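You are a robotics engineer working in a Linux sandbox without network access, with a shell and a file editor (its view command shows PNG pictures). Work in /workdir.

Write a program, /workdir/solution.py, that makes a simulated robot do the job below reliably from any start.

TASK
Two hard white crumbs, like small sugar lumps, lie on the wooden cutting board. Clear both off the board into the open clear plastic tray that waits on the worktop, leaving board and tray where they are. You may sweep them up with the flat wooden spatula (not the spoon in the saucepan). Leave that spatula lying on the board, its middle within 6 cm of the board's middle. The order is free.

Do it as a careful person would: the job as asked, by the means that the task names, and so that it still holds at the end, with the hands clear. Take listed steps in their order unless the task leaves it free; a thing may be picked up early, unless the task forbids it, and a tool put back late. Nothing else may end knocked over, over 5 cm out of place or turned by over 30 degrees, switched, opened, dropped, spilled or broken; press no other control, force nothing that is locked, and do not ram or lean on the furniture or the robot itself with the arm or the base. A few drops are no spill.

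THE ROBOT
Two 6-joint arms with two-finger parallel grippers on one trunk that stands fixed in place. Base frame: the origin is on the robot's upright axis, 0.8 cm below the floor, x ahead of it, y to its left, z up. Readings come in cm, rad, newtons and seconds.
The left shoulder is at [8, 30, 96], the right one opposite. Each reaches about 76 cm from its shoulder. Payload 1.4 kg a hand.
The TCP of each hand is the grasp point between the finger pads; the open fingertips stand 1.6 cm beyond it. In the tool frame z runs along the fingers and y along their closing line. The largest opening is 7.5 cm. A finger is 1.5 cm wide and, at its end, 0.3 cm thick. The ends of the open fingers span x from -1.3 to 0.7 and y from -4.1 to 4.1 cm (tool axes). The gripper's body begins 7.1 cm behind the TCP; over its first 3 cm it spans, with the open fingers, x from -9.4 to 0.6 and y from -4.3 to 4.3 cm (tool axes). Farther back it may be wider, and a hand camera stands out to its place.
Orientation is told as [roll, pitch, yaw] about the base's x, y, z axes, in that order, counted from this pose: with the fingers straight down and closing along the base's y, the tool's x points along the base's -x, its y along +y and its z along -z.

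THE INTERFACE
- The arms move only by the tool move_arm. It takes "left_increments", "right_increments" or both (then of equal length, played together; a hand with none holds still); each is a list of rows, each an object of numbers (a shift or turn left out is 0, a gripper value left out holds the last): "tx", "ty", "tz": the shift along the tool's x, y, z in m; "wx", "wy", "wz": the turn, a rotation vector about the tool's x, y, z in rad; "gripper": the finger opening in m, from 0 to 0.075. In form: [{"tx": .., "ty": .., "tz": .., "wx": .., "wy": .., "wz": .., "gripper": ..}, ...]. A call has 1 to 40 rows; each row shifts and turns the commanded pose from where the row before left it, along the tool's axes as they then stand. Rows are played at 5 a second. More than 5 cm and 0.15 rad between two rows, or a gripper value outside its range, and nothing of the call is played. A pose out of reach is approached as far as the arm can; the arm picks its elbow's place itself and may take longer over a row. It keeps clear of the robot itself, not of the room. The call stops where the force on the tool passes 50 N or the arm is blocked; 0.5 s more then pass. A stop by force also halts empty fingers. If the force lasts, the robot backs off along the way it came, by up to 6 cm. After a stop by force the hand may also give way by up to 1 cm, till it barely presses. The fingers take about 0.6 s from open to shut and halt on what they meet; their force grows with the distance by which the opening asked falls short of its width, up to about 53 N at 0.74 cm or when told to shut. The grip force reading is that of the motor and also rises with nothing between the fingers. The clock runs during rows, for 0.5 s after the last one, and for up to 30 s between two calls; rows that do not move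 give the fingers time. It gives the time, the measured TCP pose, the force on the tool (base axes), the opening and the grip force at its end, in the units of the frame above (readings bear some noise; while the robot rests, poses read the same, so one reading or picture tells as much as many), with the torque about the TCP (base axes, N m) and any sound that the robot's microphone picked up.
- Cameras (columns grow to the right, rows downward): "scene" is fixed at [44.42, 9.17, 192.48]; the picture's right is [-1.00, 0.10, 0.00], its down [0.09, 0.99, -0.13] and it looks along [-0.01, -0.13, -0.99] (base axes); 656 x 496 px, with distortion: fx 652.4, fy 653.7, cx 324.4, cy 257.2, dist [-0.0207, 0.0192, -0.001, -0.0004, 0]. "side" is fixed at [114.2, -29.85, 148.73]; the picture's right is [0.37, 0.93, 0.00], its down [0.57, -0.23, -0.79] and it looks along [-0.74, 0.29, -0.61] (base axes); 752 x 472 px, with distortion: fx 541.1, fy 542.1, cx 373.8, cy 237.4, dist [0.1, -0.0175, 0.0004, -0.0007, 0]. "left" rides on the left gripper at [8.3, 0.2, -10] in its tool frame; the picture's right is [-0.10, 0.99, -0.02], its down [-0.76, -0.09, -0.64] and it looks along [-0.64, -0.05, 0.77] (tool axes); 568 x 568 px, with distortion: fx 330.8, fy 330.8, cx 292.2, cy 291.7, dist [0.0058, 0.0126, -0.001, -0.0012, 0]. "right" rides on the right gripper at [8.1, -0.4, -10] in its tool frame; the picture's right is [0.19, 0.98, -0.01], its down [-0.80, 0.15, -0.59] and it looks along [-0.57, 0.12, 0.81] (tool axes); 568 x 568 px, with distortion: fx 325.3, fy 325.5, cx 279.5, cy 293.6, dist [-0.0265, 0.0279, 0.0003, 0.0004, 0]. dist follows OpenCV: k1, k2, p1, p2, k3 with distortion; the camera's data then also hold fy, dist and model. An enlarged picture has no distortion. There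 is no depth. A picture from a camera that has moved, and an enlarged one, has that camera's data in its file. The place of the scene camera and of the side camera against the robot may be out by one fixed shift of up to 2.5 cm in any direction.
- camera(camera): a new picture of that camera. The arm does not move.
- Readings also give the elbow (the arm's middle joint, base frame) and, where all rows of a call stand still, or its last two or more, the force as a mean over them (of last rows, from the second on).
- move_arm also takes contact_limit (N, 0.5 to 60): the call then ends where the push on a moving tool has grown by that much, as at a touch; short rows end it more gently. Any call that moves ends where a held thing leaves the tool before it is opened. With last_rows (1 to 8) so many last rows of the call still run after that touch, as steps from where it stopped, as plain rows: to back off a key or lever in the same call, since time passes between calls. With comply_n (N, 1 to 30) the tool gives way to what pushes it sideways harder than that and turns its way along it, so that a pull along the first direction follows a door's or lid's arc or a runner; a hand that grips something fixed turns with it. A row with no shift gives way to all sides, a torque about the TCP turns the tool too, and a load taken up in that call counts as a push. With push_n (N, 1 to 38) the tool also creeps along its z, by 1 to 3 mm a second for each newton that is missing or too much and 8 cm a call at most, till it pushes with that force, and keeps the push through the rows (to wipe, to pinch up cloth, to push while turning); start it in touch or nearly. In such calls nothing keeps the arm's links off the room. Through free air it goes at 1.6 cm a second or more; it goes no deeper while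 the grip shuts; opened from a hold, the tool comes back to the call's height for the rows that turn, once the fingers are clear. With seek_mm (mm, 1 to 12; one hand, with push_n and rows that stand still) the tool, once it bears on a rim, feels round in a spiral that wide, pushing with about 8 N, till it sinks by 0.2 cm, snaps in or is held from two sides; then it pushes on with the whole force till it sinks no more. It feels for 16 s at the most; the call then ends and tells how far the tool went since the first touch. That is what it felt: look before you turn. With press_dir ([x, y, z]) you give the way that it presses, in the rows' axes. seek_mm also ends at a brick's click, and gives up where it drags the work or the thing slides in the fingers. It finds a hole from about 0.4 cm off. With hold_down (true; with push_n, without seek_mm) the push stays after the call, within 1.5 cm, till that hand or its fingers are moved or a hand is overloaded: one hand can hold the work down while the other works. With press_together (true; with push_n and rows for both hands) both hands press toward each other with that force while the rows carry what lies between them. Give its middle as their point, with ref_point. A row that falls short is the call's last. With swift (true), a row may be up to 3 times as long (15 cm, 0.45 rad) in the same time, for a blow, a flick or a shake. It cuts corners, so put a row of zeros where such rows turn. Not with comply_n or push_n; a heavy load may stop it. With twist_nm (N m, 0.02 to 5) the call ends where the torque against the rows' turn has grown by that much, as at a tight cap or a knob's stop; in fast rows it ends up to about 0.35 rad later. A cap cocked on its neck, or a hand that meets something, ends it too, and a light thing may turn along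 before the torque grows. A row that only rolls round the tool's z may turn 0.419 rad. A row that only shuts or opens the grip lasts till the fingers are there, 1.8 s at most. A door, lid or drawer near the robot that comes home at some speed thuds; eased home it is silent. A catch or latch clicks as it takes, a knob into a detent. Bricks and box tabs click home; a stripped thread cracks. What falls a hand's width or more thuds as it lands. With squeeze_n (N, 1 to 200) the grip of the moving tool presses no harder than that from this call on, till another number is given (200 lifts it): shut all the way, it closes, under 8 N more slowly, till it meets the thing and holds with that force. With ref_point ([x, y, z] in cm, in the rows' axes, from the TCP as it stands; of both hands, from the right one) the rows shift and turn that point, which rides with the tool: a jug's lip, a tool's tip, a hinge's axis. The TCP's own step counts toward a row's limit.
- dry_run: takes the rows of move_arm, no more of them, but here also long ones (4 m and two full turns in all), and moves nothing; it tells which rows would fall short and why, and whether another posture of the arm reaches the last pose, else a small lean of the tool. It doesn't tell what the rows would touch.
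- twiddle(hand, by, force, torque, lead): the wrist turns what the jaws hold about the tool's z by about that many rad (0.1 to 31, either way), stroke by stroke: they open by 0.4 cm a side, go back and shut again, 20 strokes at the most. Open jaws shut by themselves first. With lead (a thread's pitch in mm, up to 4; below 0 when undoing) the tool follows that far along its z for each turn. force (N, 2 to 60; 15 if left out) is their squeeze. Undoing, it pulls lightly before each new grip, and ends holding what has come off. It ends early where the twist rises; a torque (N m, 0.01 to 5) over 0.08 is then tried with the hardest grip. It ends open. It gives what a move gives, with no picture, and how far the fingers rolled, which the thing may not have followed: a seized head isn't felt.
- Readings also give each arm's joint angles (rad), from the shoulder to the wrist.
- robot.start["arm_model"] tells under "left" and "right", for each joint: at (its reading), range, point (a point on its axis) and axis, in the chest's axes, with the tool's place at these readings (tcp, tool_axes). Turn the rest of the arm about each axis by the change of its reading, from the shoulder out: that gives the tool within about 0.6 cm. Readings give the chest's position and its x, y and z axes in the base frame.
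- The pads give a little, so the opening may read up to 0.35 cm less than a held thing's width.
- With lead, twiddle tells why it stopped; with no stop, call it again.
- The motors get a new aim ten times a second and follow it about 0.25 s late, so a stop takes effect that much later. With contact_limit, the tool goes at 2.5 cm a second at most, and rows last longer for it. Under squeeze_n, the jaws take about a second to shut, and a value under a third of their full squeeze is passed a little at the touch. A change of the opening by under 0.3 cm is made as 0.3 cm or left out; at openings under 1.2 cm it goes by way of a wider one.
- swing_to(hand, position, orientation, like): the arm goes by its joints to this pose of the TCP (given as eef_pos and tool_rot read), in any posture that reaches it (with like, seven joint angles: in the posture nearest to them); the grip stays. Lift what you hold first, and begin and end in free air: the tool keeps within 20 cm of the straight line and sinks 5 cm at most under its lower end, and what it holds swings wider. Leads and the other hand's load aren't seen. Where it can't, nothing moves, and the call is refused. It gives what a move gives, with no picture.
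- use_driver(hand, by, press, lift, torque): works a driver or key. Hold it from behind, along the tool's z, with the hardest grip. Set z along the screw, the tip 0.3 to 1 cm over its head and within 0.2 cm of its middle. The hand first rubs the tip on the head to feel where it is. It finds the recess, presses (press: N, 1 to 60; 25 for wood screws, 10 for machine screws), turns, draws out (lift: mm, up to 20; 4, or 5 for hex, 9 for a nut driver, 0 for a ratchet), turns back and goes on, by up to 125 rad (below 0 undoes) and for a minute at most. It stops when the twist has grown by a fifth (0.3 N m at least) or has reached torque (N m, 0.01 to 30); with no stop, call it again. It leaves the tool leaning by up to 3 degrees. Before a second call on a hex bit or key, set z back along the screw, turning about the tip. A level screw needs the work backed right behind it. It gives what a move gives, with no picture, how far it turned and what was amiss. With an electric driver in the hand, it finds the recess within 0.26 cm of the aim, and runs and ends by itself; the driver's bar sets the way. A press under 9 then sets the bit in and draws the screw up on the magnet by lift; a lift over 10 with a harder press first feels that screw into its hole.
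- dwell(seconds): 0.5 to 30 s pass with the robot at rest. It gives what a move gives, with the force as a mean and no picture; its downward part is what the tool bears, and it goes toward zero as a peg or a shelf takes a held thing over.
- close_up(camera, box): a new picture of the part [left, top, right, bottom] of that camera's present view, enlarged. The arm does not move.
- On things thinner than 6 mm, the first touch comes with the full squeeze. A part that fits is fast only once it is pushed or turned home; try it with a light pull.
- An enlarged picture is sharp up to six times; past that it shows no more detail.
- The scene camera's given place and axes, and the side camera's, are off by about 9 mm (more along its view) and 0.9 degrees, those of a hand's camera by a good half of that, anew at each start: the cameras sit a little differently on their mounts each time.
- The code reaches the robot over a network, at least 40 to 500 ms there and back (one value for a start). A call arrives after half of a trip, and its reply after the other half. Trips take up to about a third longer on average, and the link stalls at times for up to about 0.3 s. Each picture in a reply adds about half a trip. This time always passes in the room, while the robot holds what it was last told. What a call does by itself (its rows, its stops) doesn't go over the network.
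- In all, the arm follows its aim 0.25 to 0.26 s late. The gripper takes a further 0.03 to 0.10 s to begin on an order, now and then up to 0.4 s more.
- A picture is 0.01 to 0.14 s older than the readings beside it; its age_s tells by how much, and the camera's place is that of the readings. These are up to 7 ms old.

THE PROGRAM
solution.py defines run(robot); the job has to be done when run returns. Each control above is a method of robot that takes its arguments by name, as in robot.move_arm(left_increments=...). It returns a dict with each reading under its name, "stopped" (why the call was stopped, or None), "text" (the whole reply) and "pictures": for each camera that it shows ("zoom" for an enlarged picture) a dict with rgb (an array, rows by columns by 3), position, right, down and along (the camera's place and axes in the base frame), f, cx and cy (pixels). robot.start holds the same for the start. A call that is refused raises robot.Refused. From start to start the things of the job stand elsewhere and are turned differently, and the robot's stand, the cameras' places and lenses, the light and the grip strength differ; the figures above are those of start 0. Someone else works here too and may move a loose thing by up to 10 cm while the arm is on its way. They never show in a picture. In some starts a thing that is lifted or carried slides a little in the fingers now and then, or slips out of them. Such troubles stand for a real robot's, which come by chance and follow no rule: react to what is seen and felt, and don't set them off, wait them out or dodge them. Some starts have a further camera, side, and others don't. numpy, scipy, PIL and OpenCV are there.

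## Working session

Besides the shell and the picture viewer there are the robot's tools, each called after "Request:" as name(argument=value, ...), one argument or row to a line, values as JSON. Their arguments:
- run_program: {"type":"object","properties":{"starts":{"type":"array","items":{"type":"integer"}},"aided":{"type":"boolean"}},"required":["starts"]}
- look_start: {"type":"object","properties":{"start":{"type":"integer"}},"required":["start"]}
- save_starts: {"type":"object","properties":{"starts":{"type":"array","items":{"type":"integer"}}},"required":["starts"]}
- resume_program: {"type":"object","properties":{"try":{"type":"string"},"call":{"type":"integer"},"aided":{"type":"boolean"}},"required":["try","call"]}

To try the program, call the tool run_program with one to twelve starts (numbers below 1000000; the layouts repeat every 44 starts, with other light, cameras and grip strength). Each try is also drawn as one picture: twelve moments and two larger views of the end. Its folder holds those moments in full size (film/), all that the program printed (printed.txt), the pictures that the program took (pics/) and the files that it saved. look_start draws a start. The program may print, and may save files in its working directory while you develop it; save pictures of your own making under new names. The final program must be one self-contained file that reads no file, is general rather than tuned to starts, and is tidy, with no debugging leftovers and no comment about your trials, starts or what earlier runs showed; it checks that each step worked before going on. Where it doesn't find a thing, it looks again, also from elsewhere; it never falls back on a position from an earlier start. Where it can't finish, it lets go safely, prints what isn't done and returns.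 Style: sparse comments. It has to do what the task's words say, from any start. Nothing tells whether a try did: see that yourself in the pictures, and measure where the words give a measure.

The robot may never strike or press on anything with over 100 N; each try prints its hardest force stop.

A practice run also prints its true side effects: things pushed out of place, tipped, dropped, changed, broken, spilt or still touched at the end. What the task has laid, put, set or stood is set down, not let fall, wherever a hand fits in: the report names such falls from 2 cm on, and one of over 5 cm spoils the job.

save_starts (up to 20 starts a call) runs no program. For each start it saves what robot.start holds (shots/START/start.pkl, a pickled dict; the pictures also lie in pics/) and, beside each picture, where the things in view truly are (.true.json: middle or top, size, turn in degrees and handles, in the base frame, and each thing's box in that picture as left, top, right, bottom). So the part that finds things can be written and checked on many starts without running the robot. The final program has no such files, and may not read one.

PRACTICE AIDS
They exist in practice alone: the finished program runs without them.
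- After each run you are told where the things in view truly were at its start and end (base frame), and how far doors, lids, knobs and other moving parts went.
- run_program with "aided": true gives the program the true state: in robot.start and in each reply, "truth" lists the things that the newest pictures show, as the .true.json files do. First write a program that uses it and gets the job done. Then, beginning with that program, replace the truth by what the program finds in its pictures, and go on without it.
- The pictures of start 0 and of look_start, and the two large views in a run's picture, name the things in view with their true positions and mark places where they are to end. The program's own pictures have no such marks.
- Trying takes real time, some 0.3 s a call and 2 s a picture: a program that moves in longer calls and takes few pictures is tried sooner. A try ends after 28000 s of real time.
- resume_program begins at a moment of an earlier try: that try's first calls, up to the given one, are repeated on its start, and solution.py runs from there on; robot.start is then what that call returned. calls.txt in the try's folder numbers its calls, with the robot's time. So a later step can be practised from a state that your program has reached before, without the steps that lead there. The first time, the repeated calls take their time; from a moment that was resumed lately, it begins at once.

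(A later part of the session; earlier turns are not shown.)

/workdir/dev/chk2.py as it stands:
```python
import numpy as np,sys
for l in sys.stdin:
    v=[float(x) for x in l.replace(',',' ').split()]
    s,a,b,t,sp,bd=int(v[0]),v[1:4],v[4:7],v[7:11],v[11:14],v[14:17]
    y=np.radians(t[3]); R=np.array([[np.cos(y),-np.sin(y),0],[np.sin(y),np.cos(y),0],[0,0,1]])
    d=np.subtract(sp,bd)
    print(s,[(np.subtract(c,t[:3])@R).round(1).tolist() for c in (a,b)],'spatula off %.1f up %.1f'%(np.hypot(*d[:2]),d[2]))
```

View /workdir/dev/moved.png

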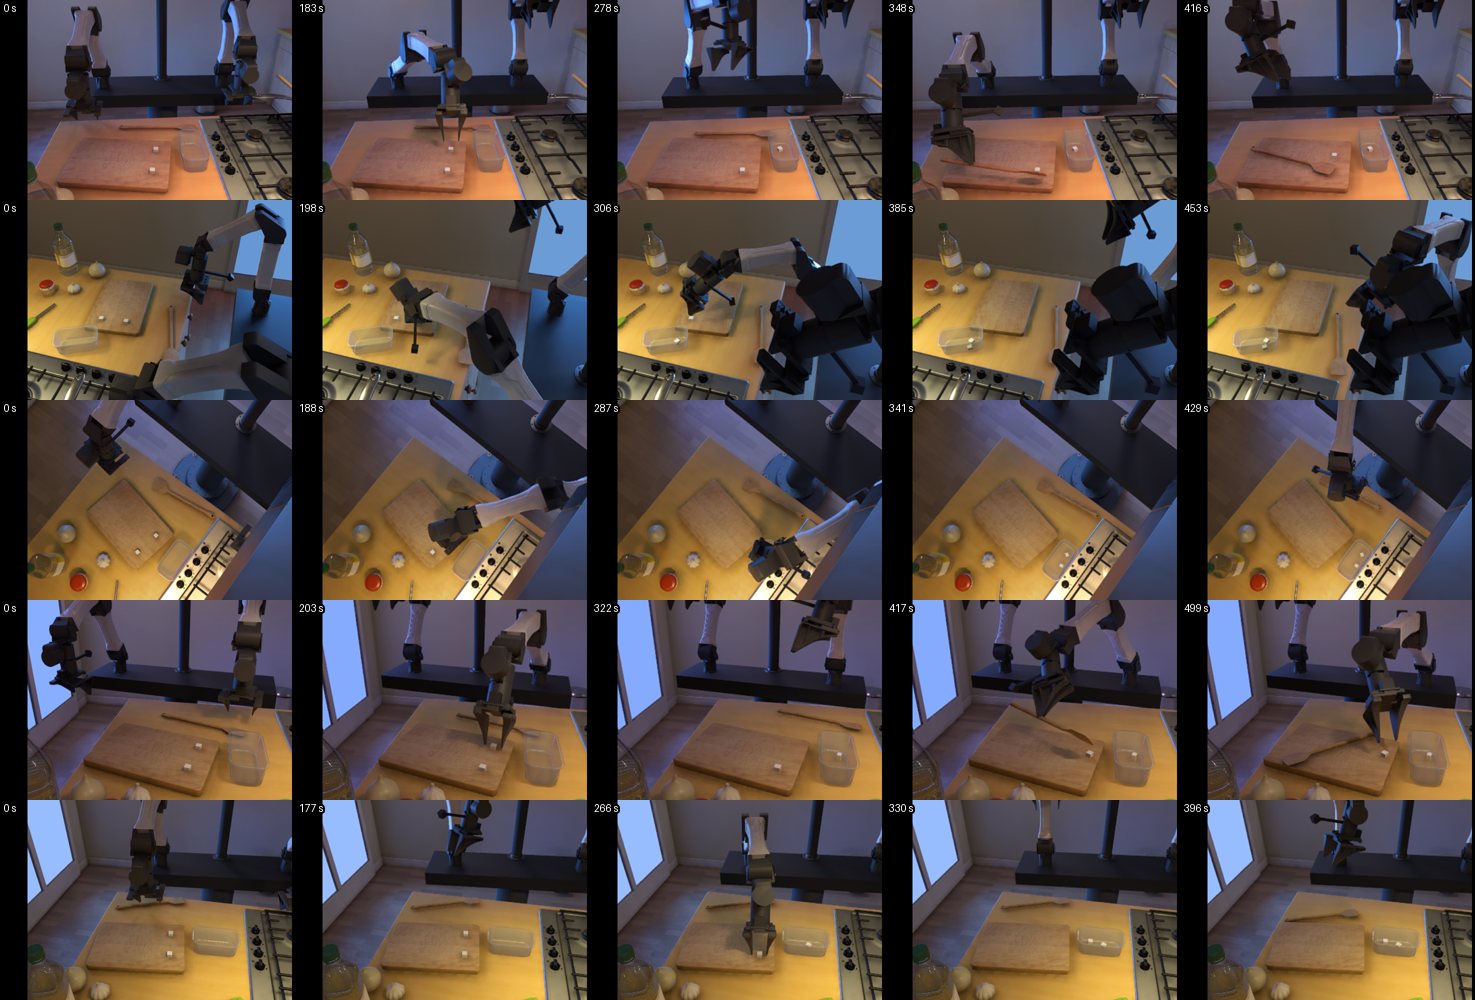

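Request:
run_program(
  starts=[528021,572022,616023,660024,704025,748026,792027,836029,880030,924031,968032],
  aided=false,
)

```text
start 528021: the program ran to its end; ended at 456 s after 208 calls; force stops 0; side effects: none; picture: runs/023_start528021/film.png
truly, at the start (base frame, cm): sugar cube middle [70.5, -14.1, 97.6], turned -95.0 degrees; food box middle [66.9, 4.8, 97.7], turned 113.0 degrees; sugar cube middle [60.0, -13.3, 97.6], turned -95.0 degrees; wooden spatula middle [38.4, -24.6, 95.2], turned -107.0 degrees; board top [64.3, -25.3, 96.9], turned -95.0 degrees; small burner cap middle [52.8, 34.1, 97.1], turned -94.0 degrees; small burner crown middle [52.8, 34.1, 96.3], turned -94.0 degrees; front right ring knob middle [51.5, 19.1, 96.5], turned to 0.0 degrees (shut 0.0, open 160.0); front left ring knob middle [57.7, 18.7, 96.5], turned to 0.0 degrees (shut 0.0, open 160.0); wooden spoon middle [53.6, 54.0, 108.6], turned 48.0 degrees; utensil drawer middle [54.4, 17.2, 80.4], slid to 0.0 (shut 0.0, open 40.1); narrow pan support middle [65.1, 34.4, 97.1], turned -94.0 degrees; back left ring knob middle [63.7, 18.3, 96.5], turned to 0.0 degrees (shut 0.0, open 160.0); black saucepan middle [54.7, 51.6, 106.9], turned -90.0 degrees; large burner crown middle [54.6, 60.9, 96.3], turned -94.0 degrees; back right ring knob middle [69.5, 17.9, 96.5], turned to 0.0 degrees (shut 0.0, open 160.0)
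truly, at the end (base frame, cm): sugar cube middle [68.6, 7.4, 95.8], turned 37.0 degrees; food box middle [66.9, 4.8, 97.7], turned 113.0 degrees; sugar cube middle [68.3, 3.5, 95.8], turned -143.0 degrees; wooden spatula middle [64.5, -25.9, 97.5], turned -140.0 degrees; board top [64.3, -25.3, 96.9], turned -95.0 degrees; small burner cap middle [52.8, 34.1, 97.1], turned -94.0 degrees; small burner crown middle [52.8, 34.1, 96.3], turned -94.0 degrees; front right ring knob middle [51.5, 19.1, 96.5], turned to 0.0 degrees (shut 0.0, open 160.0); wooden spoon middle [53.6, 54.0, 108.6], turned 48.0 degrees; front left ring knob middle [57.7, 18.7, 96.5], turned to 0.0 degrees (shut 0.0, open 160.0); black saucepan middle [54.7, 51.6, 106.9], turned -90.0 degrees; narrow pan support middle [65.1, 34.4, 97.1], turned -94.0 degrees; back left ring knob middle [63.7, 18.3, 96.5], turned to 0.0 degrees (shut 0.0, open 160.0)
truly, parts that move: front right ring knob turns from 0 (shut) to 160 (open) degrees: 0 at the start, 0 to 0 on the way, 0 at the end; front left ring knob turns from 0 (shut) to 160 (open) degrees: 0 at the start, 0 to 0 on the way, 0 at the end; utensil drawer slides from 0 (shut) to 401 (open) mm: 0 at the start, 0 to 0 on the way, 0 at the end; back left ring knob turns from 0 (shut) to 160 (open) degrees: 0 at the start, 0 to 0 on the way, 0 at the end; back right ring knob turns from 0 (shut) to 160 (open) degrees: 0 at the start, 0 to 0 on the way, 0 at the end; cloth drawer slides from 0 (shut) to 401 (open) mm: 0 at the start, 0 to 0 on the way, 0 at the end; dial turns from 0 (shut) to 355 (open) degrees: 0 at the start, 0 to 0 on the way, 0 at the end; lighter button slides from 0 (shut) to 4 (open) mm: -0 at the start, -0 to -0 on the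 way, -0 at the end
Done.

start 572022: the program ran to its end; ended at 461 s after 210 calls; force stops 0; side effects: none; picture: runs/023_start572022/film.png
truly, at the start (base frame, cm): sugar cube middle [66.3, 56.4, 99.4], turned -66.0 degrees; food box middle [38.5, 59.9, 99.7], turned 1.0 degrees; sugar cube middle [56.5, 52.1, 99.4], turned -66.0 degrees; wooden spatula middle [40.2, 26.4, 97.0], turned -50.0 degrees; board top [66.1, 43.4, 98.8], turned -66.0 degrees; front right ring knob middle [26.6, 69.1, 98.3], turned to 0.0 degrees (shut 0.0, open 160.0); front left ring knob middle [31.5, 73.1, 98.3], turned to 0.0 degrees (shut 0.0, open 160.0); utensil drawer middle [30.0, 69.7, 82.0], slid to 0.0 (shut 0.0, open 40.8); back left ring knob middle [36.3, 76.9, 98.3], turned to 0.0 degrees (shut 0.0, open 160.0); small burner cap middle [17.3, 81.3, 99.0], turned -52.0 degrees; small burner crown middle [17.3, 81.3, 98.1], turned -52.0 degrees; cloth drawer middle [54.8, 38.4, 81.9], slid to 0.0 (shut 0.0, open 40.8); back right ring knob middle [40.9, 80.6, 98.3], turned to 0.0 degrees (shut 0.0, open 160.0); wooden board middle [66.1, 43.4, 97.6], turned -66.0 degrees; narrow pan support middle [26.3, 89.9, 98.9], turned -52.0 degrees
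truly, at the end (base frame, cm): sugar cube middle [43.8, 61.1, 97.5], turned -76.0 degrees; food box middle [38.5, 59.9, 99.7], turned 1.0 degrees; sugar cube middle [38.2, 60.1, 97.8], turned 6.0 degrees; wooden spatula middle [66.3, 42.0, 99.4], turned -19.0 degrees; board top [66.1, 43.4, 98.8], turned -66.0 degrees; front right ring knob middle [26.6, 69.1, 98.3], turned to 0.0 degrees (shut 0.0, open 160.0); front left ring knob middle [31.5, 73.1, 98.3], turned to 0.0 degrees (shut 0.0, open 160.0); back left ring knob middle [36.3, 76.9, 98.3], turned to 0.0 degrees (shut 0.0, open 160.0); small burner cap middle [17.3, 81.3, 99.0], turned -52.0 degrees; small burner crown middle [17.3, 81.3, 98.1], turned -52.0 degrees
truly, parts that move: front right ring knob turns from 0 (shut) to 160 (open) degrees: 0 at the start, 0 to 0 on the way, 0 at the end; front left ring knob turns from 0 (shut) to 160 (open) degrees: 0 at the start, 0 to 0 on the way, 0 at the end; utensil drawer slides from 0 (shut) to 408 (open) mm: 0 at the start, 0 to 0 on the way, 0 at the end; back left ring knob turns from 0 (shut) to 160 (open) degrees: 0 at the start, 0 to 0 on the way, 0 at the end; cloth drawer slides from 0 (shut) to 408 (open) mm: 0 at the start, 0 to 0 on the way, 0 at the end; back right ring knob turns from 0 (shut) to 160 (open) degrees: 0 at the start, 0 to 0 on the way, 0 at the end; lighter button slides from 0 (shut) to 4 (open) mm: -0 at the start, -0 to -0 on the way, -0 at the end; spice drawer slides from 0 (shut) to 408 (open) mm: 0 at the start, 0 to 0 on the way, 0 at the end
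Setback: the spatula does not show at its place.
Done.

start 616023: the program ran to its end; ended at 517 s after 212 calls; force stops 0; side effects: none; picture: runs/023_start616023/film.png
truly, at the start (base frame, cm): sugar cube middle [65.2, -17.9, 89.8], turned -144.0 degrees; food box middle [66.3, 0.7, 90.1], turned -41.0 degrees; sugar cube middle [59.5, -10.2, 89.8], turned -144.0 degrees; wooden spatula middle [46.7, -1.5, 87.7], turned 50.0 degrees; board top [53.8, -20.3, 89.2], turned -144.0 degrees; onion middle [61.2, -36.2, 90.7], turned -129.0 degrees; wooden board middle [53.8, -20.3, 88.2], turned -144.0 degrees; cloth drawer middle [54.2, -17.8, 74.2], slid to 0.0 (shut 0.0, open 36.4); garlic bulb middle [70.5, -33.5, 89.6], turned -25.0 degrees; sunflower oil bottle middle [69.4, -48.2, 99.7], turned -109.0 degrees; front right ring knob middle [75.4, 12.8, 88.8], turned to 0.0 degrees (shut 0.0, open 160.0); lid middle [69.4, -48.2, 111.8], turned -109.0 degrees; kitchen timer middle [80.7, -37.9, 88.7], turned -106.0 degrees; dial middle [80.7, -37.9, 91.4], turned to 0.0 degrees (shut 0.0, open 355.0); spice drawer middle [53.9, -17.6, 54.9], slid to 0.0 (shut 0.0, open 36.4); utensil drawer middle [76.5, 9.9, 74.3], slid to 0.0 (shut 0.0, open 36.4)
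truly, at the end (base frame, cm): sugar cube middle [64.3, 4.7, 88.0], turned 149.0 degrees; food box middle [66.2, 0.3, 90.1], turned -38.0 degrees; sugar cube middle [67.3, -2.9, 88.2], turned -13.0 degrees; wooden spatula middle [54.4, -20.2, 89.8], turned 8.0 degrees; board top [53.8, -20.3, 89.2], turned -144.0 degrees; wooden board middle [53.8, -20.3, 88.2], turned -144.0 degrees; lid middle [69.4, -48.2, 111.8], turned -109.0 degrees; onion middle [61.2, -36.2, 90.7], turned -129.0 degrees
truly, parts that move: cloth drawer slides from 0 (shut) to 364 (open) mm: 0 at the start, 0 to 0 on the way, 0 at the end; front right ring knob turns from 0 (shut) to 160 (open) degrees: 0 at the start, 0 to 0 on the way, 0 at the end; dial turns from 0 (shut) to 355 (open) degrees: 0 at the start, 0 to 0 on the way, 0 at the end; spice drawer slides from 0 (shut) to 364 (open) mm: 0 at the start, 0 to 0 on the way, 0 at the end; utensil drawer slides from 0 (shut) to 364 (open) mm: 0 at the start, 0 to 0 on the way, 0 at the end; front left ring knob turns from 0 (shut) to 160 (open) degrees: 0 at the start, 0 to 0 on the way, 0 at the end; back left ring knob turns from 0 (shut) to 160 (open) degrees: 0 at the start, 0 to 0 on the way, 0 at the end; back right ring knob turns from 0 (shut) to 160 (open) degrees: 0 at the start, 0 to 0 on the way, 0 at the end
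Setback: the spatula does not show at its place.
Done.

start 660024: the program ran to its end; ended at 426 s after 196 calls; force stops 0; side effects: none; picture: runs/023_start660024/film.png
truly, at the start (base frame, cm): sugar cube middle [76.0, -7.4, 95.5], turned -89.0 degrees; food box middle [64.5, 9.5, 95.8], turned 31.0 degrees; sugar cube middle [65.6, -7.6, 95.5], turned -89.0 degrees; wooden spatula middle [43.6, -7.1, 93.2], turned -107.0 degrees; board top [71.0, -18.9, 94.9], turned -89.0 degrees; small burner cap middle [48.6, 37.1, 95.1], turned -89.0 degrees; small burner crown middle [48.6, 37.1, 94.2], turned -89.0 degrees; front right ring knob middle [48.5, 22.3, 94.4], turned to 0.0 degrees (shut 0.0, open 160.0); front left ring knob middle [54.6, 22.3, 94.4], turned to 0.0 degrees (shut 0.0, open 160.0); back left ring knob middle [60.5, 22.4, 94.4], turned to 0.0 degrees (shut 0.0, open 160.0); wooden spoon middle [47.8, 56.7, 106.4], turned 52.0 degrees; narrow pan support middle [60.6, 38.4, 95.0], turned -89.0 degrees; utensil drawer middle [51.5, 20.6, 78.6], slid to 0.0 (shut 0.0, open 39.5); black saucepan middle [49.1, 54.4, 104.7], turned -85.0 degrees; back right ring knob middle [66.3, 22.5, 94.4], turned to 0.0 degrees (shut 0.0, open 160.0); large burner crown middle [48.3, 63.6, 94.2], turned -89.0 degrees
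truly, at the end (base frame, cm): sugar cube middle [61.9, 10.3, 93.6], turned 170.0 degrees; food box middle [64.5, 9.5, 95.8], turned 31.0 degrees; sugar cube middle [64.8, 8.1, 93.9], turned -94.0 degrees; wooden spatula middle [70.1, -19.2, 95.5], turned -149.0 degrees; board top [71.0, -18.9, 94.9], turned -89.0 degrees; small burner cap middle [48.6, 37.1, 95.1], turned -89.0 degrees; front right ring knob middle [48.5, 22.3, 94.4], turned to 0.0 degrees (shut 0.0, open 160.0); small burner crown middle [48.6, 37.1, 94.2], turned -89.0 degrees; wooden spoon middle [47.8, 56.7, 106.4], turned 52.0 degrees; front left ring knob middle [54.6, 22.3, 94.4], turned to 0.0 degrees (shut 0.0, open 160.0); narrow pan support middle [60.6, 38.4, 95.0], turned -89.0 degrees; black saucepan middle [49.1, 54.4, 104.7], turned -85.0 degrees; back left ring knob middle [60.5, 22.4, 94.4], turned to 0.0 degrees (shut 0.0, open 160.0)
truly, parts that move: front right ring knob turns from 0 (shut) to 160 (open) degrees: 0 at the start, 0 to 0 on the way, 0 at the end; front left ring knob turns from 0 (shut) to 160 (open) degrees: 0 at the start, 0 to 0 on the way, 0 at the end; back left ring knob turns from 0 (shut) to 160 (open) degrees: 0 at the start, 0 to 0 on the way, 0 at the end; utensil drawer slides from 0 (shut) to 395 (open) mm: 0 at the start, 0 to 0 on the way, 0 at the end; back right ring knob turns from 0 (shut) to 160 (open) degrees: 0 at the start, 0 to 0 on the way, 0 at the end; cloth drawer slides from 0 (shut) to 395 (open) mm: 0 at the start, 0 to 0 on the way, 0 at the end; lighter button slides from 0 (shut) to 4 (open) mm: -0 at the start, -0 to -0 on the way, -0 at the end; dial turns from 0 (shut) to 355 (open) degrees: 0 at the start, 0 to 0 on the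 way, 0 at the end
Done.

start 704025: the program ran to its end; ended at 450 s after 188 calls; force stops 0; side effects: none; picture: runs/023_start704025/film.png
truly, at the start (base frame, cm): sugar cube middle [62.1, 0.0, 87.5], turned -103.0 degrees; food box middle [62.1, 16.6, 87.8], turned 4.0 degrees; sugar cube middle [52.9, 2.0, 87.5], turned -103.0 degrees; wooden spatula middle [33.9, -10.0, 85.4], turned -102.0 degrees; board top [55.2, -9.1, 87.0], turned -103.0 degrees; front right ring knob middle [49.1, 25.7, 86.6], turned to 0.0 degrees (shut 0.0, open 160.0); small burner cap middle [50.6, 39.0, 87.2], turned -95.0 degrees; small burner crown middle [50.6, 39.0, 86.4], turned -95.0 degrees; front left ring knob middle [54.7, 25.2, 86.6], turned to 0.0 degrees (shut 0.0, open 160.0); wooden board middle [55.2, -9.1, 85.9], turned -103.0 degrees; cloth drawer middle [48.4, -10.8, 72.2], slid to 0.0 (shut 0.0, open 35.7); utensil drawer middle [51.7, 24.0, 72.3], slid to 0.0 (shut 0.0, open 35.7); back left ring knob middle [60.0, 24.7, 86.6], turned to 0.0 degrees (shut 0.0, open 160.0); onion middle [71.8, -26.5, 88.8], turned -38.0 degrees; narrow pan support middle [61.6, 39.1, 87.1], turned -95.0 degrees; back right ring knob middle [65.1, 24.3, 86.6], turned to 0.0 degrees (shut 0.0, open 160.0)
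truly, at the end (base frame, cm): sugar cube middle [56.8, 15.6, 86.1], turned 131.0 degrees; food box middle [62.1, 16.6, 87.8], turned 4.0 degrees; sugar cube middle [61.7, 16.6, 85.9], turned -93.0 degrees; wooden spatula middle [55.0, -9.2, 87.5], turned -127.0 degrees; board top [55.2, -9.1, 87.0], turned -103.0 degrees; front right ring knob middle [49.1, 25.7, 86.6], turned to 0.0 degrees (shut 0.0, open 160.0); small burner cap middle [50.6, 39.0, 87.2], turned -95.0 degrees; small burner crown middle [50.6, 39.0, 86.4], turned -95.0 degrees; front left ring knob middle [54.7, 25.2, 86.6], turned to 0.0 degrees (shut 0.0, open 160.0); wooden spoon middle [51.8, 56.8, 97.4], turned 46.0 degrees
truly, parts that move: front right ring knob turns from 0 (shut) to 160 (open) degrees: 0 at the start, 0 to 0 on the way, 0 at the end; front left ring knob turns from 0 (shut) to 160 (open) degrees: 0 at the start, 0 to 0 on the way, 0 at the end; cloth drawer slides from 0 (shut) to 357 (open) mm: 0 at the start, 0 to 0 on the way, 0 at the end; utensil drawer slides from 0 (shut) to 357 (open) mm: 0 at the start, 0 to 0 on the way, 0 at the end; back left ring knob turns from 0 (shut) to 160 (open) degrees: 0 at the start, 0 to 0 on the way, 0 at the end; back right ring knob turns from 0 (shut) to 160 (open) degrees: 0 at the start, 0 to 0 on the way, 0 at the end; cutlery drawer slides from 0 (shut) to 357 (open) mm: 0 at the start, 0 to 0 on the way, 0 at the end; dial turns from 0 (shut) to 355 (open) degrees: 0 at the start, 0 to 0 on the way, 0 at the end
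Done.

start 748026: the program ran to its end; ended at 387 s after 172 calls; force stops 0; side effects: none; picture: runs/023_start748026/film.png
truly, at the start (base frame, cm): sugar cube middle [62.9, -17.1, 88.4], turned -108.0 degrees; food box middle [68.6, 2.9, 88.6], turned -28.0 degrees; sugar cube middle [53.9, -14.3, 88.4], turned -108.0 degrees; wooden spatula middle [41.3, -12.5, 86.3], turned 86.0 degrees; board top [55.2, -25.6, 87.8], turned -108.0 degrees; small burner cap middle [55.7, 26.3, 88.1], turned -96.0 degrees; small burner crown middle [55.7, 26.3, 87.3], turned -96.0 degrees; front right ring knob middle [53.9, 13.0, 87.5], turned to 0.0 degrees (shut 0.0, open 160.0); wooden spoon middle [57.3, 44.1, 98.3], turned 45.0 degrees; wooden board middle [55.2, -25.6, 86.8], turned -108.0 degrees; front left ring knob middle [59.4, 12.4, 87.5], turned to 0.0 degrees (shut 0.0, open 160.0); black saucepan middle [58.1, 41.9, 96.7], turned -92.0 degrees; cloth drawer middle [52.4, -23.7, 73.0], slid to 0.0 (shut 0.0, open 35.8); narrow pan support middle [66.7, 26.1, 88.0], turned -96.0 degrees; cutlery drawer middle [60.1, 44.2, 73.1], slid to 0.0 (shut 0.0, open 35.8); utensil drawer middle [56.4, 11.2, 73.1], slid to 0.0 (shut 0.0, open 35.8)
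truly, at the end (base frame, cm): sugar cube middle [67.1, 5.5, 86.7], turned 91.0 degrees; food box middle [68.6, 2.9, 88.6], turned -28.0 degrees; sugar cube middle [69.2, 3.5, 86.7], turned -72.0 degrees; wooden spatula middle [55.6, -25.4, 88.4], turned 45.0 degrees; board top [55.3, -25.6, 87.8], turned -108.0 degrees; wooden spoon middle [57.3, 44.1, 98.3], turned 45.0 degrees; hood light button middle [46.0, 20.9, 155.6], slid to -0.0 (shut 0.0, open 0.1); small burner cap middle [55.7, 26.3, 88.1], turned -96.0 degrees; hood fan button middle [45.4, 15.2, 155.6], slid to -0.0 (shut 0.0, open 0.1); small burner crown middle [55.7, 26.3, 87.3], turned -96.0 degrees; wooden board middle [55.3, -25.6, 86.8], turned -108.0 degrees; black saucepan middle [58.1, 41.9, 96.7], turned -92.0 degrees; front right ring knob middle [53.9, 13.0, 87.5], turned to 0.0 degrees (shut 0.0, open 160.0)
truly, parts that move: front right ring knob turns from 0 (shut) to 160 (open) degrees: 0 at the start, 0 to 0 on the way, 0 at the end; front left ring knob turns from 0 (shut) to 160 (open) degrees: 0 at the start, 0 to 0 on the way, 0 at the end; cloth drawer slides from 0 (shut) to 358 (open) mm: 0 at the start, 0 to 0 on the way, 0 at the end; cutlery drawer slides from 0 (shut) to 358 (open) mm: 0 at the start, 0 to 0 on the way, 0 at the end; utensil drawer slides from 0 (shut) to 358 (open) mm: 0 at the start, 0 to 0 on the way, 0 at the end; back left ring knob turns from 0 (shut) to 160 (open) degrees: 0 at the start, 0 to 0 on the way, 0 at the end; back right ring knob turns from 0 (shut) to 160 (open) degrees: 0 at the start, 0 to 0 on the way, 0 at the end; hood light button slides from 0 (shut) to 1 (open) mm: -0 at the start, -0 to -0 on the way, -0 at the end
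Done.

start 792027: the program ran to its end; ended at 561 s after 235 calls; force stops 0; side effects: none; picture: runs/023_start792027/film.png
truly, at the start (base frame, cm): sugar cube middle [60.3, -16.1, 89.2], turned -100.0 degrees; food box middle [46.2, 4.6, 89.4], turned -173.0 degrees; sugar cube middle [50.8, -14.4, 89.2], turned -100.0 degrees; wooden spatula middle [35.8, -25.6, 87.0], turned 86.0 degrees; board top [53.7, -25.7, 88.6], turned -100.0 degrees; small burner cap middle [52.7, 29.0, 88.8], turned -95.0 degrees; small burner crown middle [52.7, 29.0, 87.9], turned -95.0 degrees; wooden board middle [53.7, -25.7, 87.5], turned -100.0 degrees; front right ring knob middle [51.3, 15.2, 88.2], turned to 0.0 degrees (shut 0.0, open 160.0); cloth drawer middle [50.9, -22.4, 73.4], slid to 0.0 (shut 0.0, open 36.8); front left ring knob middle [56.9, 14.8, 88.2], turned to 0.0 degrees (shut 0.0, open 160.0); utensil drawer middle [53.9, 13.5, 73.4], slid to 0.0 (shut 0.0, open 36.8); black saucepan middle [54.6, 45.0, 97.7], turned -91.0 degrees; narrow pan support middle [63.9, 29.1, 88.7], turned -95.0 degrees; cutlery drawer middle [56.6, 47.4, 73.4], slid to 0.0 (shut 0.0, open 36.8); back left ring knob middle [62.4, 14.3, 88.2], turned to 0.0 degrees (shut 0.0, open 160.0)
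truly, at the end (base frame, cm): sugar cube middle [43.9, 4.1, 87.5], turned -91.0 degrees; food box middle [46.2, 4.6, 89.4], turned -173.0 degrees; sugar cube middle [45.7, 3.8, 87.4], turned -119.0 degrees; wooden spatula middle [53.7, -26.3, 89.1], turned -110.0 degrees; board top [53.7, -25.7, 88.6], turned -100.0 degrees; small burner cap middle [52.7, 29.0, 88.8], turned -95.0 degrees; small burner crown middle [52.7, 29.0, 87.9], turned -95.0 degrees; wooden board middle [53.7, -25.7, 87.5], turned -100.0 degrees; front right ring knob middle [51.3, 15.2, 88.2], turned to 0.0 degrees (shut 0.0, open 160.0); black saucepan middle [54.6, 45.0, 97.7], turned -91.0 degrees
truly, parts that move: front right ring knob turns from 0 (shut) to 160 (open) degrees: 0 at the start, 0 to 0 on the way, 0 at the end; cloth drawer slides from 0 (shut) to 368 (open) mm: 0 at the start, 0 to 0 on the way, 0 at the end; front left ring knob turns from 0 (shut) to 160 (open) degrees: 0 at the start, 0 to 0 on the way, 0 at the end; utensil drawer slides from 0 (shut) to 368 (open) mm: 0 at the start, 0 to 0 on the way, 0 at the end; cutlery drawer slides from 0 (shut) to 368 (open) mm: 0 at the start, 0 to 0 on the way, 0 at the end; back left ring knob turns from 0 (shut) to 160 (open) degrees: 0 at the start, 0 to 0 on the way, 0 at the end; back right ring knob turns from 0 (shut) to 160 (open) degrees: 0 at the start, 0 to 0 on the way, 0 at the end; hood light button slides from 0 (shut) to 1 (open) mm: -0 at the start, -0 to -0 on the way, -0 at the end
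Setback: the spatula does not show at its place.
Done.

start 836029: the program ran to its end; ended at 384 s after 171 calls; force stops 0; side effects: none; picture: runs/023_start836029/film.png
truly, at the start (base frame, cm): sugar cube middle [62.1, 47.1, 97.0], turned -49.0 degrees; food box middle [52.6, 64.3, 97.2], turned -82.0 degrees; sugar cube middle [54.2, 40.3, 97.0], turned -49.0 degrees; wooden spatula middle [50.6, 23.7, 94.7], turned -40.0 degrees; board top [65.7, 35.0, 96.4], turned -49.0 degrees; front right ring knob middle [29.7, 59.3, 96.0], turned to 0.0 degrees (shut 0.0, open 160.0); front left ring knob middle [33.6, 64.0, 96.0], turned to 0.0 degrees (shut 0.0, open 160.0); small burner cap middle [18.4, 69.2, 96.6], turned -40.0 degrees; small burner crown middle [18.4, 69.2, 95.7], turned -40.0 degrees; back left ring knob middle [37.5, 68.6, 96.0], turned to 0.0 degrees (shut 0.0, open 160.0); utensil drawer middle [32.9, 60.5, 80.0], slid to 0.0 (shut 0.0, open 39.9); back right ring knob middle [41.2, 73.0, 96.0], turned to 0.0 degrees (shut 0.0, open 160.0); narrow pan support middle [25.4, 79.2, 96.6], turned -40.0 degrees; wooden spoon middle [2.9, 81.6, 108.0], turned 101.0 degrees; wooden board middle [65.7, 35.0, 95.3], turned -49.0 degrees
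truly, at the end (base frame, cm): sugar cube middle [54.1, 65.8, 95.1], turned 43.0 degrees; food box middle [52.6, 64.3, 97.2], turned -82.0 degrees; sugar cube middle [52.3, 69.2, 95.1], turned 98.0 degrees; wooden spatula middle [65.4, 34.2, 97.0], turned -16.0 degrees; board top [65.7, 34.9, 96.4], turned -49.0 degrees; front right ring knob middle [29.7, 59.3, 96.0], turned to 0.0 degrees (shut 0.0, open 160.0); front left ring knob middle [33.6, 64.0, 96.0], turned to 0.0 degrees (shut 0.0, open 160.0); small burner cap middle [18.4, 69.2, 96.6], turned -40.0 degrees; small burner crown middle [18.4, 69.2, 95.7], turned -40.0 degrees; back left ring knob middle [37.5, 68.6, 96.0], turned to 0.0 degrees (shut 0.0, open 160.0); back right ring knob middle [41.2, 73.0, 96.0], turned to 0.0 degrees (shut 0.0, open 160.0); narrow pan support middle [25.4, 79.2, 96.6], turned -40.0 degrees
truly, parts that move: front right ring knob turns from 0 (shut) to 160 (open) degrees: 0 at the start, 0 to 0 on the way, 0 at the end; front left ring knob turns from 0 (shut) to 160 (open) degrees: 0 at the start, 0 to 0 on the way, 0 at the end; back left ring knob turns from 0 (shut) to 160 (open) degrees: 0 at the start, 0 to 0 on the way, 0 at the end; utensil drawer slides from 0 (shut) to 399 (open) mm: 0 at the start, 0 to 0 on the way, 0 at the end; back right ring knob turns from 0 (shut) to 160 (open) degrees: 0 at the start, 0 to 0 on the way, 0 at the end; cloth drawer slides from 0 (shut) to 399 (open) mm: 0 at the start, 0 to 0 on the way, 0 at the end; dial turns from 0 (shut) to 355 (open) degrees: 0 at the start, 0 to 0 on the way, 0 at the end; lighter button slides from 0 (shut) to 4 (open) mm: -0 at the start, -0 to -0 on the way, -0 at the end
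Done.

start 880030: the program ran to its end; ended at 541 s after 203 calls; force stops 0; side effects: none; picture: runs/023_start880030/film.png
truly, at the start (base frame, cm): sugar cube middle [66.9, -4.4, 96.5], turned -77.0 degrees; food box middle [72.9, 11.3, 96.8], turned -170.0 degrees; sugar cube middle [56.7, -6.7, 96.5], turned -77.0 degrees; wooden spatula middle [43.5, -9.1, 94.2], turned 100.0 degrees; board top [64.3, -16.7, 95.9], turned -77.0 degrees; small burner cap middle [54.0, 39.3, 96.1], turned -85.0 degrees; wooden spoon middle [51.7, 58.8, 107.3], turned 57.0 degrees; small burner crown middle [54.0, 39.3, 95.2], turned -85.0 degrees; black saucepan middle [53.1, 56.6, 105.7], turned -81.0 degrees; large burner crown middle [51.6, 65.6, 95.2], turned -85.0 degrees; cloth drawer middle [61.8, -15.3, 79.6], slid to 0.0 (shut 0.0, open 39.4); wooden board middle [64.3, -16.7, 94.7], turned -77.0 degrees; front right ring knob middle [55.1, 24.5, 95.4], turned to 0.0 degrees (shut 0.0, open 160.0); cutlery drawer middle [54.7, 59.5, 79.6], slid to 0.0 (shut 0.0, open 39.4); narrow pan support middle [65.9, 41.5, 96.0], turned -85.0 degrees; front left ring knob middle [61.2, 25.1, 95.4], turned to 0.0 degrees (shut 0.0, open 160.0)
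truly, at the end (base frame, cm): sugar cube middle [68.9, 10.5, 94.8], turned -69.0 degrees; food box middle [72.9, 11.3, 96.8], turned -170.0 degrees; sugar cube middle [71.0, 11.1, 94.6], turned -109.0 degrees; wooden spatula middle [64.1, -18.8, 96.4], turned -30.0 degrees; board top [64.3, -16.7, 95.9], turned -77.0 degrees; wooden spoon middle [51.7, 58.8, 107.3], turned 57.0 degrees; small burner cap middle [54.0, 39.3, 96.1], turned -85.0 degrees; black saucepan middle [53.1, 56.6, 105.7], turned -81.0 degrees; small burner crown middle [54.0, 39.3, 95.2], turned -85.0 degrees; front right ring knob middle [55.1, 24.5, 95.4], turned to 0.0 degrees (shut 0.0, open 160.0); large burner crown middle [51.6, 65.6, 95.2], turned -85.0 degrees
truly, parts that move: cloth drawer slides from 0 (shut) to 394 (open) mm: 0 at the start, 0 to 0 on the way, 0 at the end; front right ring knob turns from 0 (shut) to 160 (open) degrees: 0 at the start, 0 to 0 on the way, 0 at the end; cutlery drawer slides from 0 (shut) to 394 (open) mm: 0 at the start, 0 to 0 on the way, 0 at the end; front left ring knob turns from 0 (shut) to 160 (open) degrees: 0 at the start, 0 to 0 on the way, 0 at the end; back left ring knob turns from 0 (shut) to 160 (open) degrees: 0 at the start, 0 to 0 on the way, 0 at the end; back right ring knob turns from 0 (shut) to 160 (open) degrees: 0 at the start, 0 to 0 on the way, 0 at the end; utensil drawer slides from 0 (shut) to 394 (open) mm: 0 at the start, 0 to 0 on the way, 0 at the end; lighter button slides from 0 (shut) to 4 (open) mm: -0 at the start, -0 to -0 on the way, -0 at the end
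Done.

start 924031: the program ran to its end; ended at 422 s after 166 calls; force stops 0; side effects: none; picture: runs/023_start924031/film.png
truly, at the start (base frame, cm): sugar cube middle [17.7, 85.2, 100.1], turned -1.0 degrees; food box middle [3.8, 82.4, 100.4], turned 87.0 degrees; sugar cube middle [17.5, 74.4, 100.1], turned -1.0 degrees; wooden spatula middle [21.7, 57.8, 97.7], turned -21.0 degrees; board top [29.5, 79.7, 99.5], turned -1.0 degrees; cloth drawer middle [35.8, 71.9, 82.5], slid to 0.0 (shut 0.0, open 41.0)
truly, at the end (base frame, cm): sugar cube middle [4.2, 83.5, 98.4], turned 157.0 degrees; food box middle [3.8, 82.4, 100.4], turned 87.0 degrees; sugar cube middle [3.8, 79.1, 98.1], turned -6.0 degrees; wooden spatula middle [29.5, 79.3, 100.1], turned 33.0 degrees; board top [29.5, 79.7, 99.5], turned -1.0 degrees
truly, parts that move: cloth drawer slides from 0 (shut) to 410 (open) mm: 0 at the start, 0 to 0 on the way, 0 at the end; front right ring knob turns from 0 (shut) to 160 (open) degrees: 0 at the start, 0 to 0 on the way, 0 at the end; front left ring knob turns from 0 (shut) to 160 (open) degrees: 0 at the start, 0 to 0 on the way, 0 at the end; back left ring knob turns from 0 (shut) to 160 (open) degrees: 0 at the start, 0 to 0 on the way, 0 at the end; back right ring knob turns from 0 (shut) to 160 (open) degrees: 0 at the start, 0 to 0 on the way, 0 at the end; utensil drawer slides from 0 (shut) to 410 (open) mm: 0 at the start, 0 to 0 on the way, 0 at the end; dial turns from 0 (shut) to 355 (open) degrees: 0 at the start, 0 to 0 on the way, 0 at the end; lighter button slides from 0 (shut) to 4 (open) mm: -0 at the start, -0 to -0 on the way, -0 at the end
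Done.

start 968032: the program ran to its end; ended at 484 s after 197 calls; force stops 0; side effects: none; picture: runs/023_start968032/film.png
truly, at the start (base frame, cm): sugar cube middle [72.6, -2.8, 95.2], turned -96.0 degrees; food box middle [60.6, 13.3, 95.3], turned -14.0 degrees; sugar cube middle [62.4, -1.8, 95.2], turned -96.0 degrees; wooden spatula middle [41.8, -9.0, 92.9], turned 87.0 degrees; board top [66.4, -13.6, 94.5], turned -96.0 degrees; front right ring knob middle [56.8, 24.4, 94.1], turned to 0.0 degrees (shut 0.0, open 160.0); small burner cap middle [58.0, 39.1, 94.8], turned -93.0 degrees; small burner crown middle [58.0, 39.1, 93.9], turned -93.0 degrees; front left ring knob middle [62.8, 24.0, 94.1], turned to 0.0 degrees (shut 0.0, open 160.0); utensil drawer middle [59.6, 22.6, 78.4], slid to 0.0 (shut 0.0, open 39.2); back left ring knob middle [68.7, 23.7, 94.1], turned to 0.0 degrees (shut 0.0, open 160.0); narrow pan support middle [69.9, 39.4, 94.7], turned -93.0 degrees; black saucepan middle [59.7, 56.2, 104.3], turned -89.0 degrees
truly, at the end (base frame, cm): sugar cube middle [66.2, 11.9, 93.3], turned 173.0 degrees; food box middle [60.6, 13.3, 95.3], turned -14.0 degrees; sugar cube middle [58.9, 13.7, 93.4], turned 166.0 degrees; wooden spatula middle [66.1, -14.1, 95.1], turned 42.0 degrees; board top [66.4, -13.6, 94.5], turned -96.0 degrees; front right ring knob middle [56.8, 24.4, 94.1], turned to 0.0 degrees (shut 0.0, open 160.0); front left ring knob middle [62.8, 24.0, 94.1], turned to 0.0 degrees (shut 0.0, open 160.0)
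truly, parts that move: front right ring knob turns from 0 (shut) to 160 (open) degrees: 0 at the start, 0 to 0 on the way, 0 at the end; front left ring knob turns from 0 (shut) to 160 (open) degrees: 0 at the start, 0 to 0 on the way, 0 at the end; utensil drawer slides from 0 (shut) to 392 (open) mm: 0 at the start, 0 to 0 on the way, 0 at the end; back left ring knob turns from 0 (shut) to 160 (open) degrees: 0 at the start, 0 to 0 on the way, 0 at the end; cloth drawer slides from 0 (shut) to 392 (open) mm: 0 at the start, 0 to 0 on the way, 0 at the end; back right ring knob turns from 0 (shut) to 160 (open) degrees: 0 at the start, 0 to 0 on the way, 0 at the end; dial turns from 0 (shut) to 355 (open) degrees: 0 at the start, 0 to 0 on the way, 0 at the end; lighter button slides from 0 (shut) to 4 (open) mm: -0 at the start, -0 to -0 on the way, -0 at the end
Done.
```

```bash
cd /workdir; python3 dev/chk2.py <<'E'
528021 68.6 7.4 95.8 68.3 3.5 95.8 66.9 4.8 97.7 113 64.5 -25.9 97.5 64.3 -25.3 96.9
572022 43.8 61.1 97.5 38.2 60.1 97.8 38.5 59.9 99.7 1 66.3 42.0 99.4 66.1 43.4 98.8
616023 64.3 4.7 88.0 67.3 -2.9 88.2 66.2 0.3 90.1 -38 54.4 -20.2 89.8 53.8 -20.3 89.2
660024 61.9 10.3 93.6 64.8 8.1 93.9 64.5 9.5 95.8 31 70.1 -19.2 95.5 71.0 -18.9 94.9
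704025 56.8 15.6 86.1 61.7 16.6 85.9 62.1 16.6 87.8 4 55.0 -9.2 87.5 55.2 -9.1 87.0
748026 67.1 5.5 86.7 69.2 3.5 86.7 68.6 2.9 88.6 -28 55.6 -25.4 88.4 55.3 -25.6 87.8
792027 43.9 4.1 87.5 45.7 3.8 87.4 46.2 4.6 89.4 -173 53.7 -26.3 89.1 53.7 -25.7 88.6
836029 54.1 65.8 95.1 52.3 69.2 95.1 52.6 64.3 97.2 -82 65.4 34.2 97.0 65.7 34.9 96.4
880030 68.9 10.5 94.8 71.0 11.1 94.6 72.9 11.3 96.8 -170 64.1 -18.8 96.4 64.3 -16.7 95.9
924031 4.2 83.5 98.4 3.8 79.1 98.1 3.8 82.4 100.4 87 29.5 79.3 100.1 29.5 79.7 99.5
968032 66.2 11.9 93.3 58.9 13.7 93.4 60.6 13.3 95.3 -14 66.1 -14.1 95.1 66.4 -13.6 94.5
E
```

```text
528021 [[1.7, -2.6, -1.9], [-1.7, -0.8, -1.9]] spatula off 0.6 up 0.6
572022 [[5.3, 1.1, -2.2], [-0.3, 0.2, -1.9]] spatula off 1.4 up 0.6
616023 [[-4.2, 2.3, -2.1], [2.8, -1.8, -1.9]] spatula off 0.6 up 0.6
660024 [[-1.8, 2.0, -2.2], [-0.5, -1.4, -1.9]] spatula off 0.9 up 0.6
704025 [[-5.4, -0.6, -1.7], [-0.4, 0.0, -1.9]] spatula off 0.2 up 0.5
748026 [[-2.5, 1.6, -1.9], [0.2, 0.8, -1.9]] spatula off 0.4 up 0.6
792027 [[2.3, 0.2, -1.9], [0.6, 0.7, -2.0]] spatula off 0.6 up 0.5
836029 [[-1.3, 1.7, -2.1], [-4.9, 0.4, -2.1]] spatula off 0.8 up 0.6
880030 [[4.1, 0.1, -2.0], [1.9, -0.1, -2.2]] spatula off 2.1 up 0.5
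924031 [[1.1, -0.3, -2.0], [-3.3, -0.2, -2.3]] spatula off 0.4 up 0.6
968032 [[5.8, -0.0, -2.0], [-1.7, -0.0, -1.9]] spatula off 0.6 up 0.6
```

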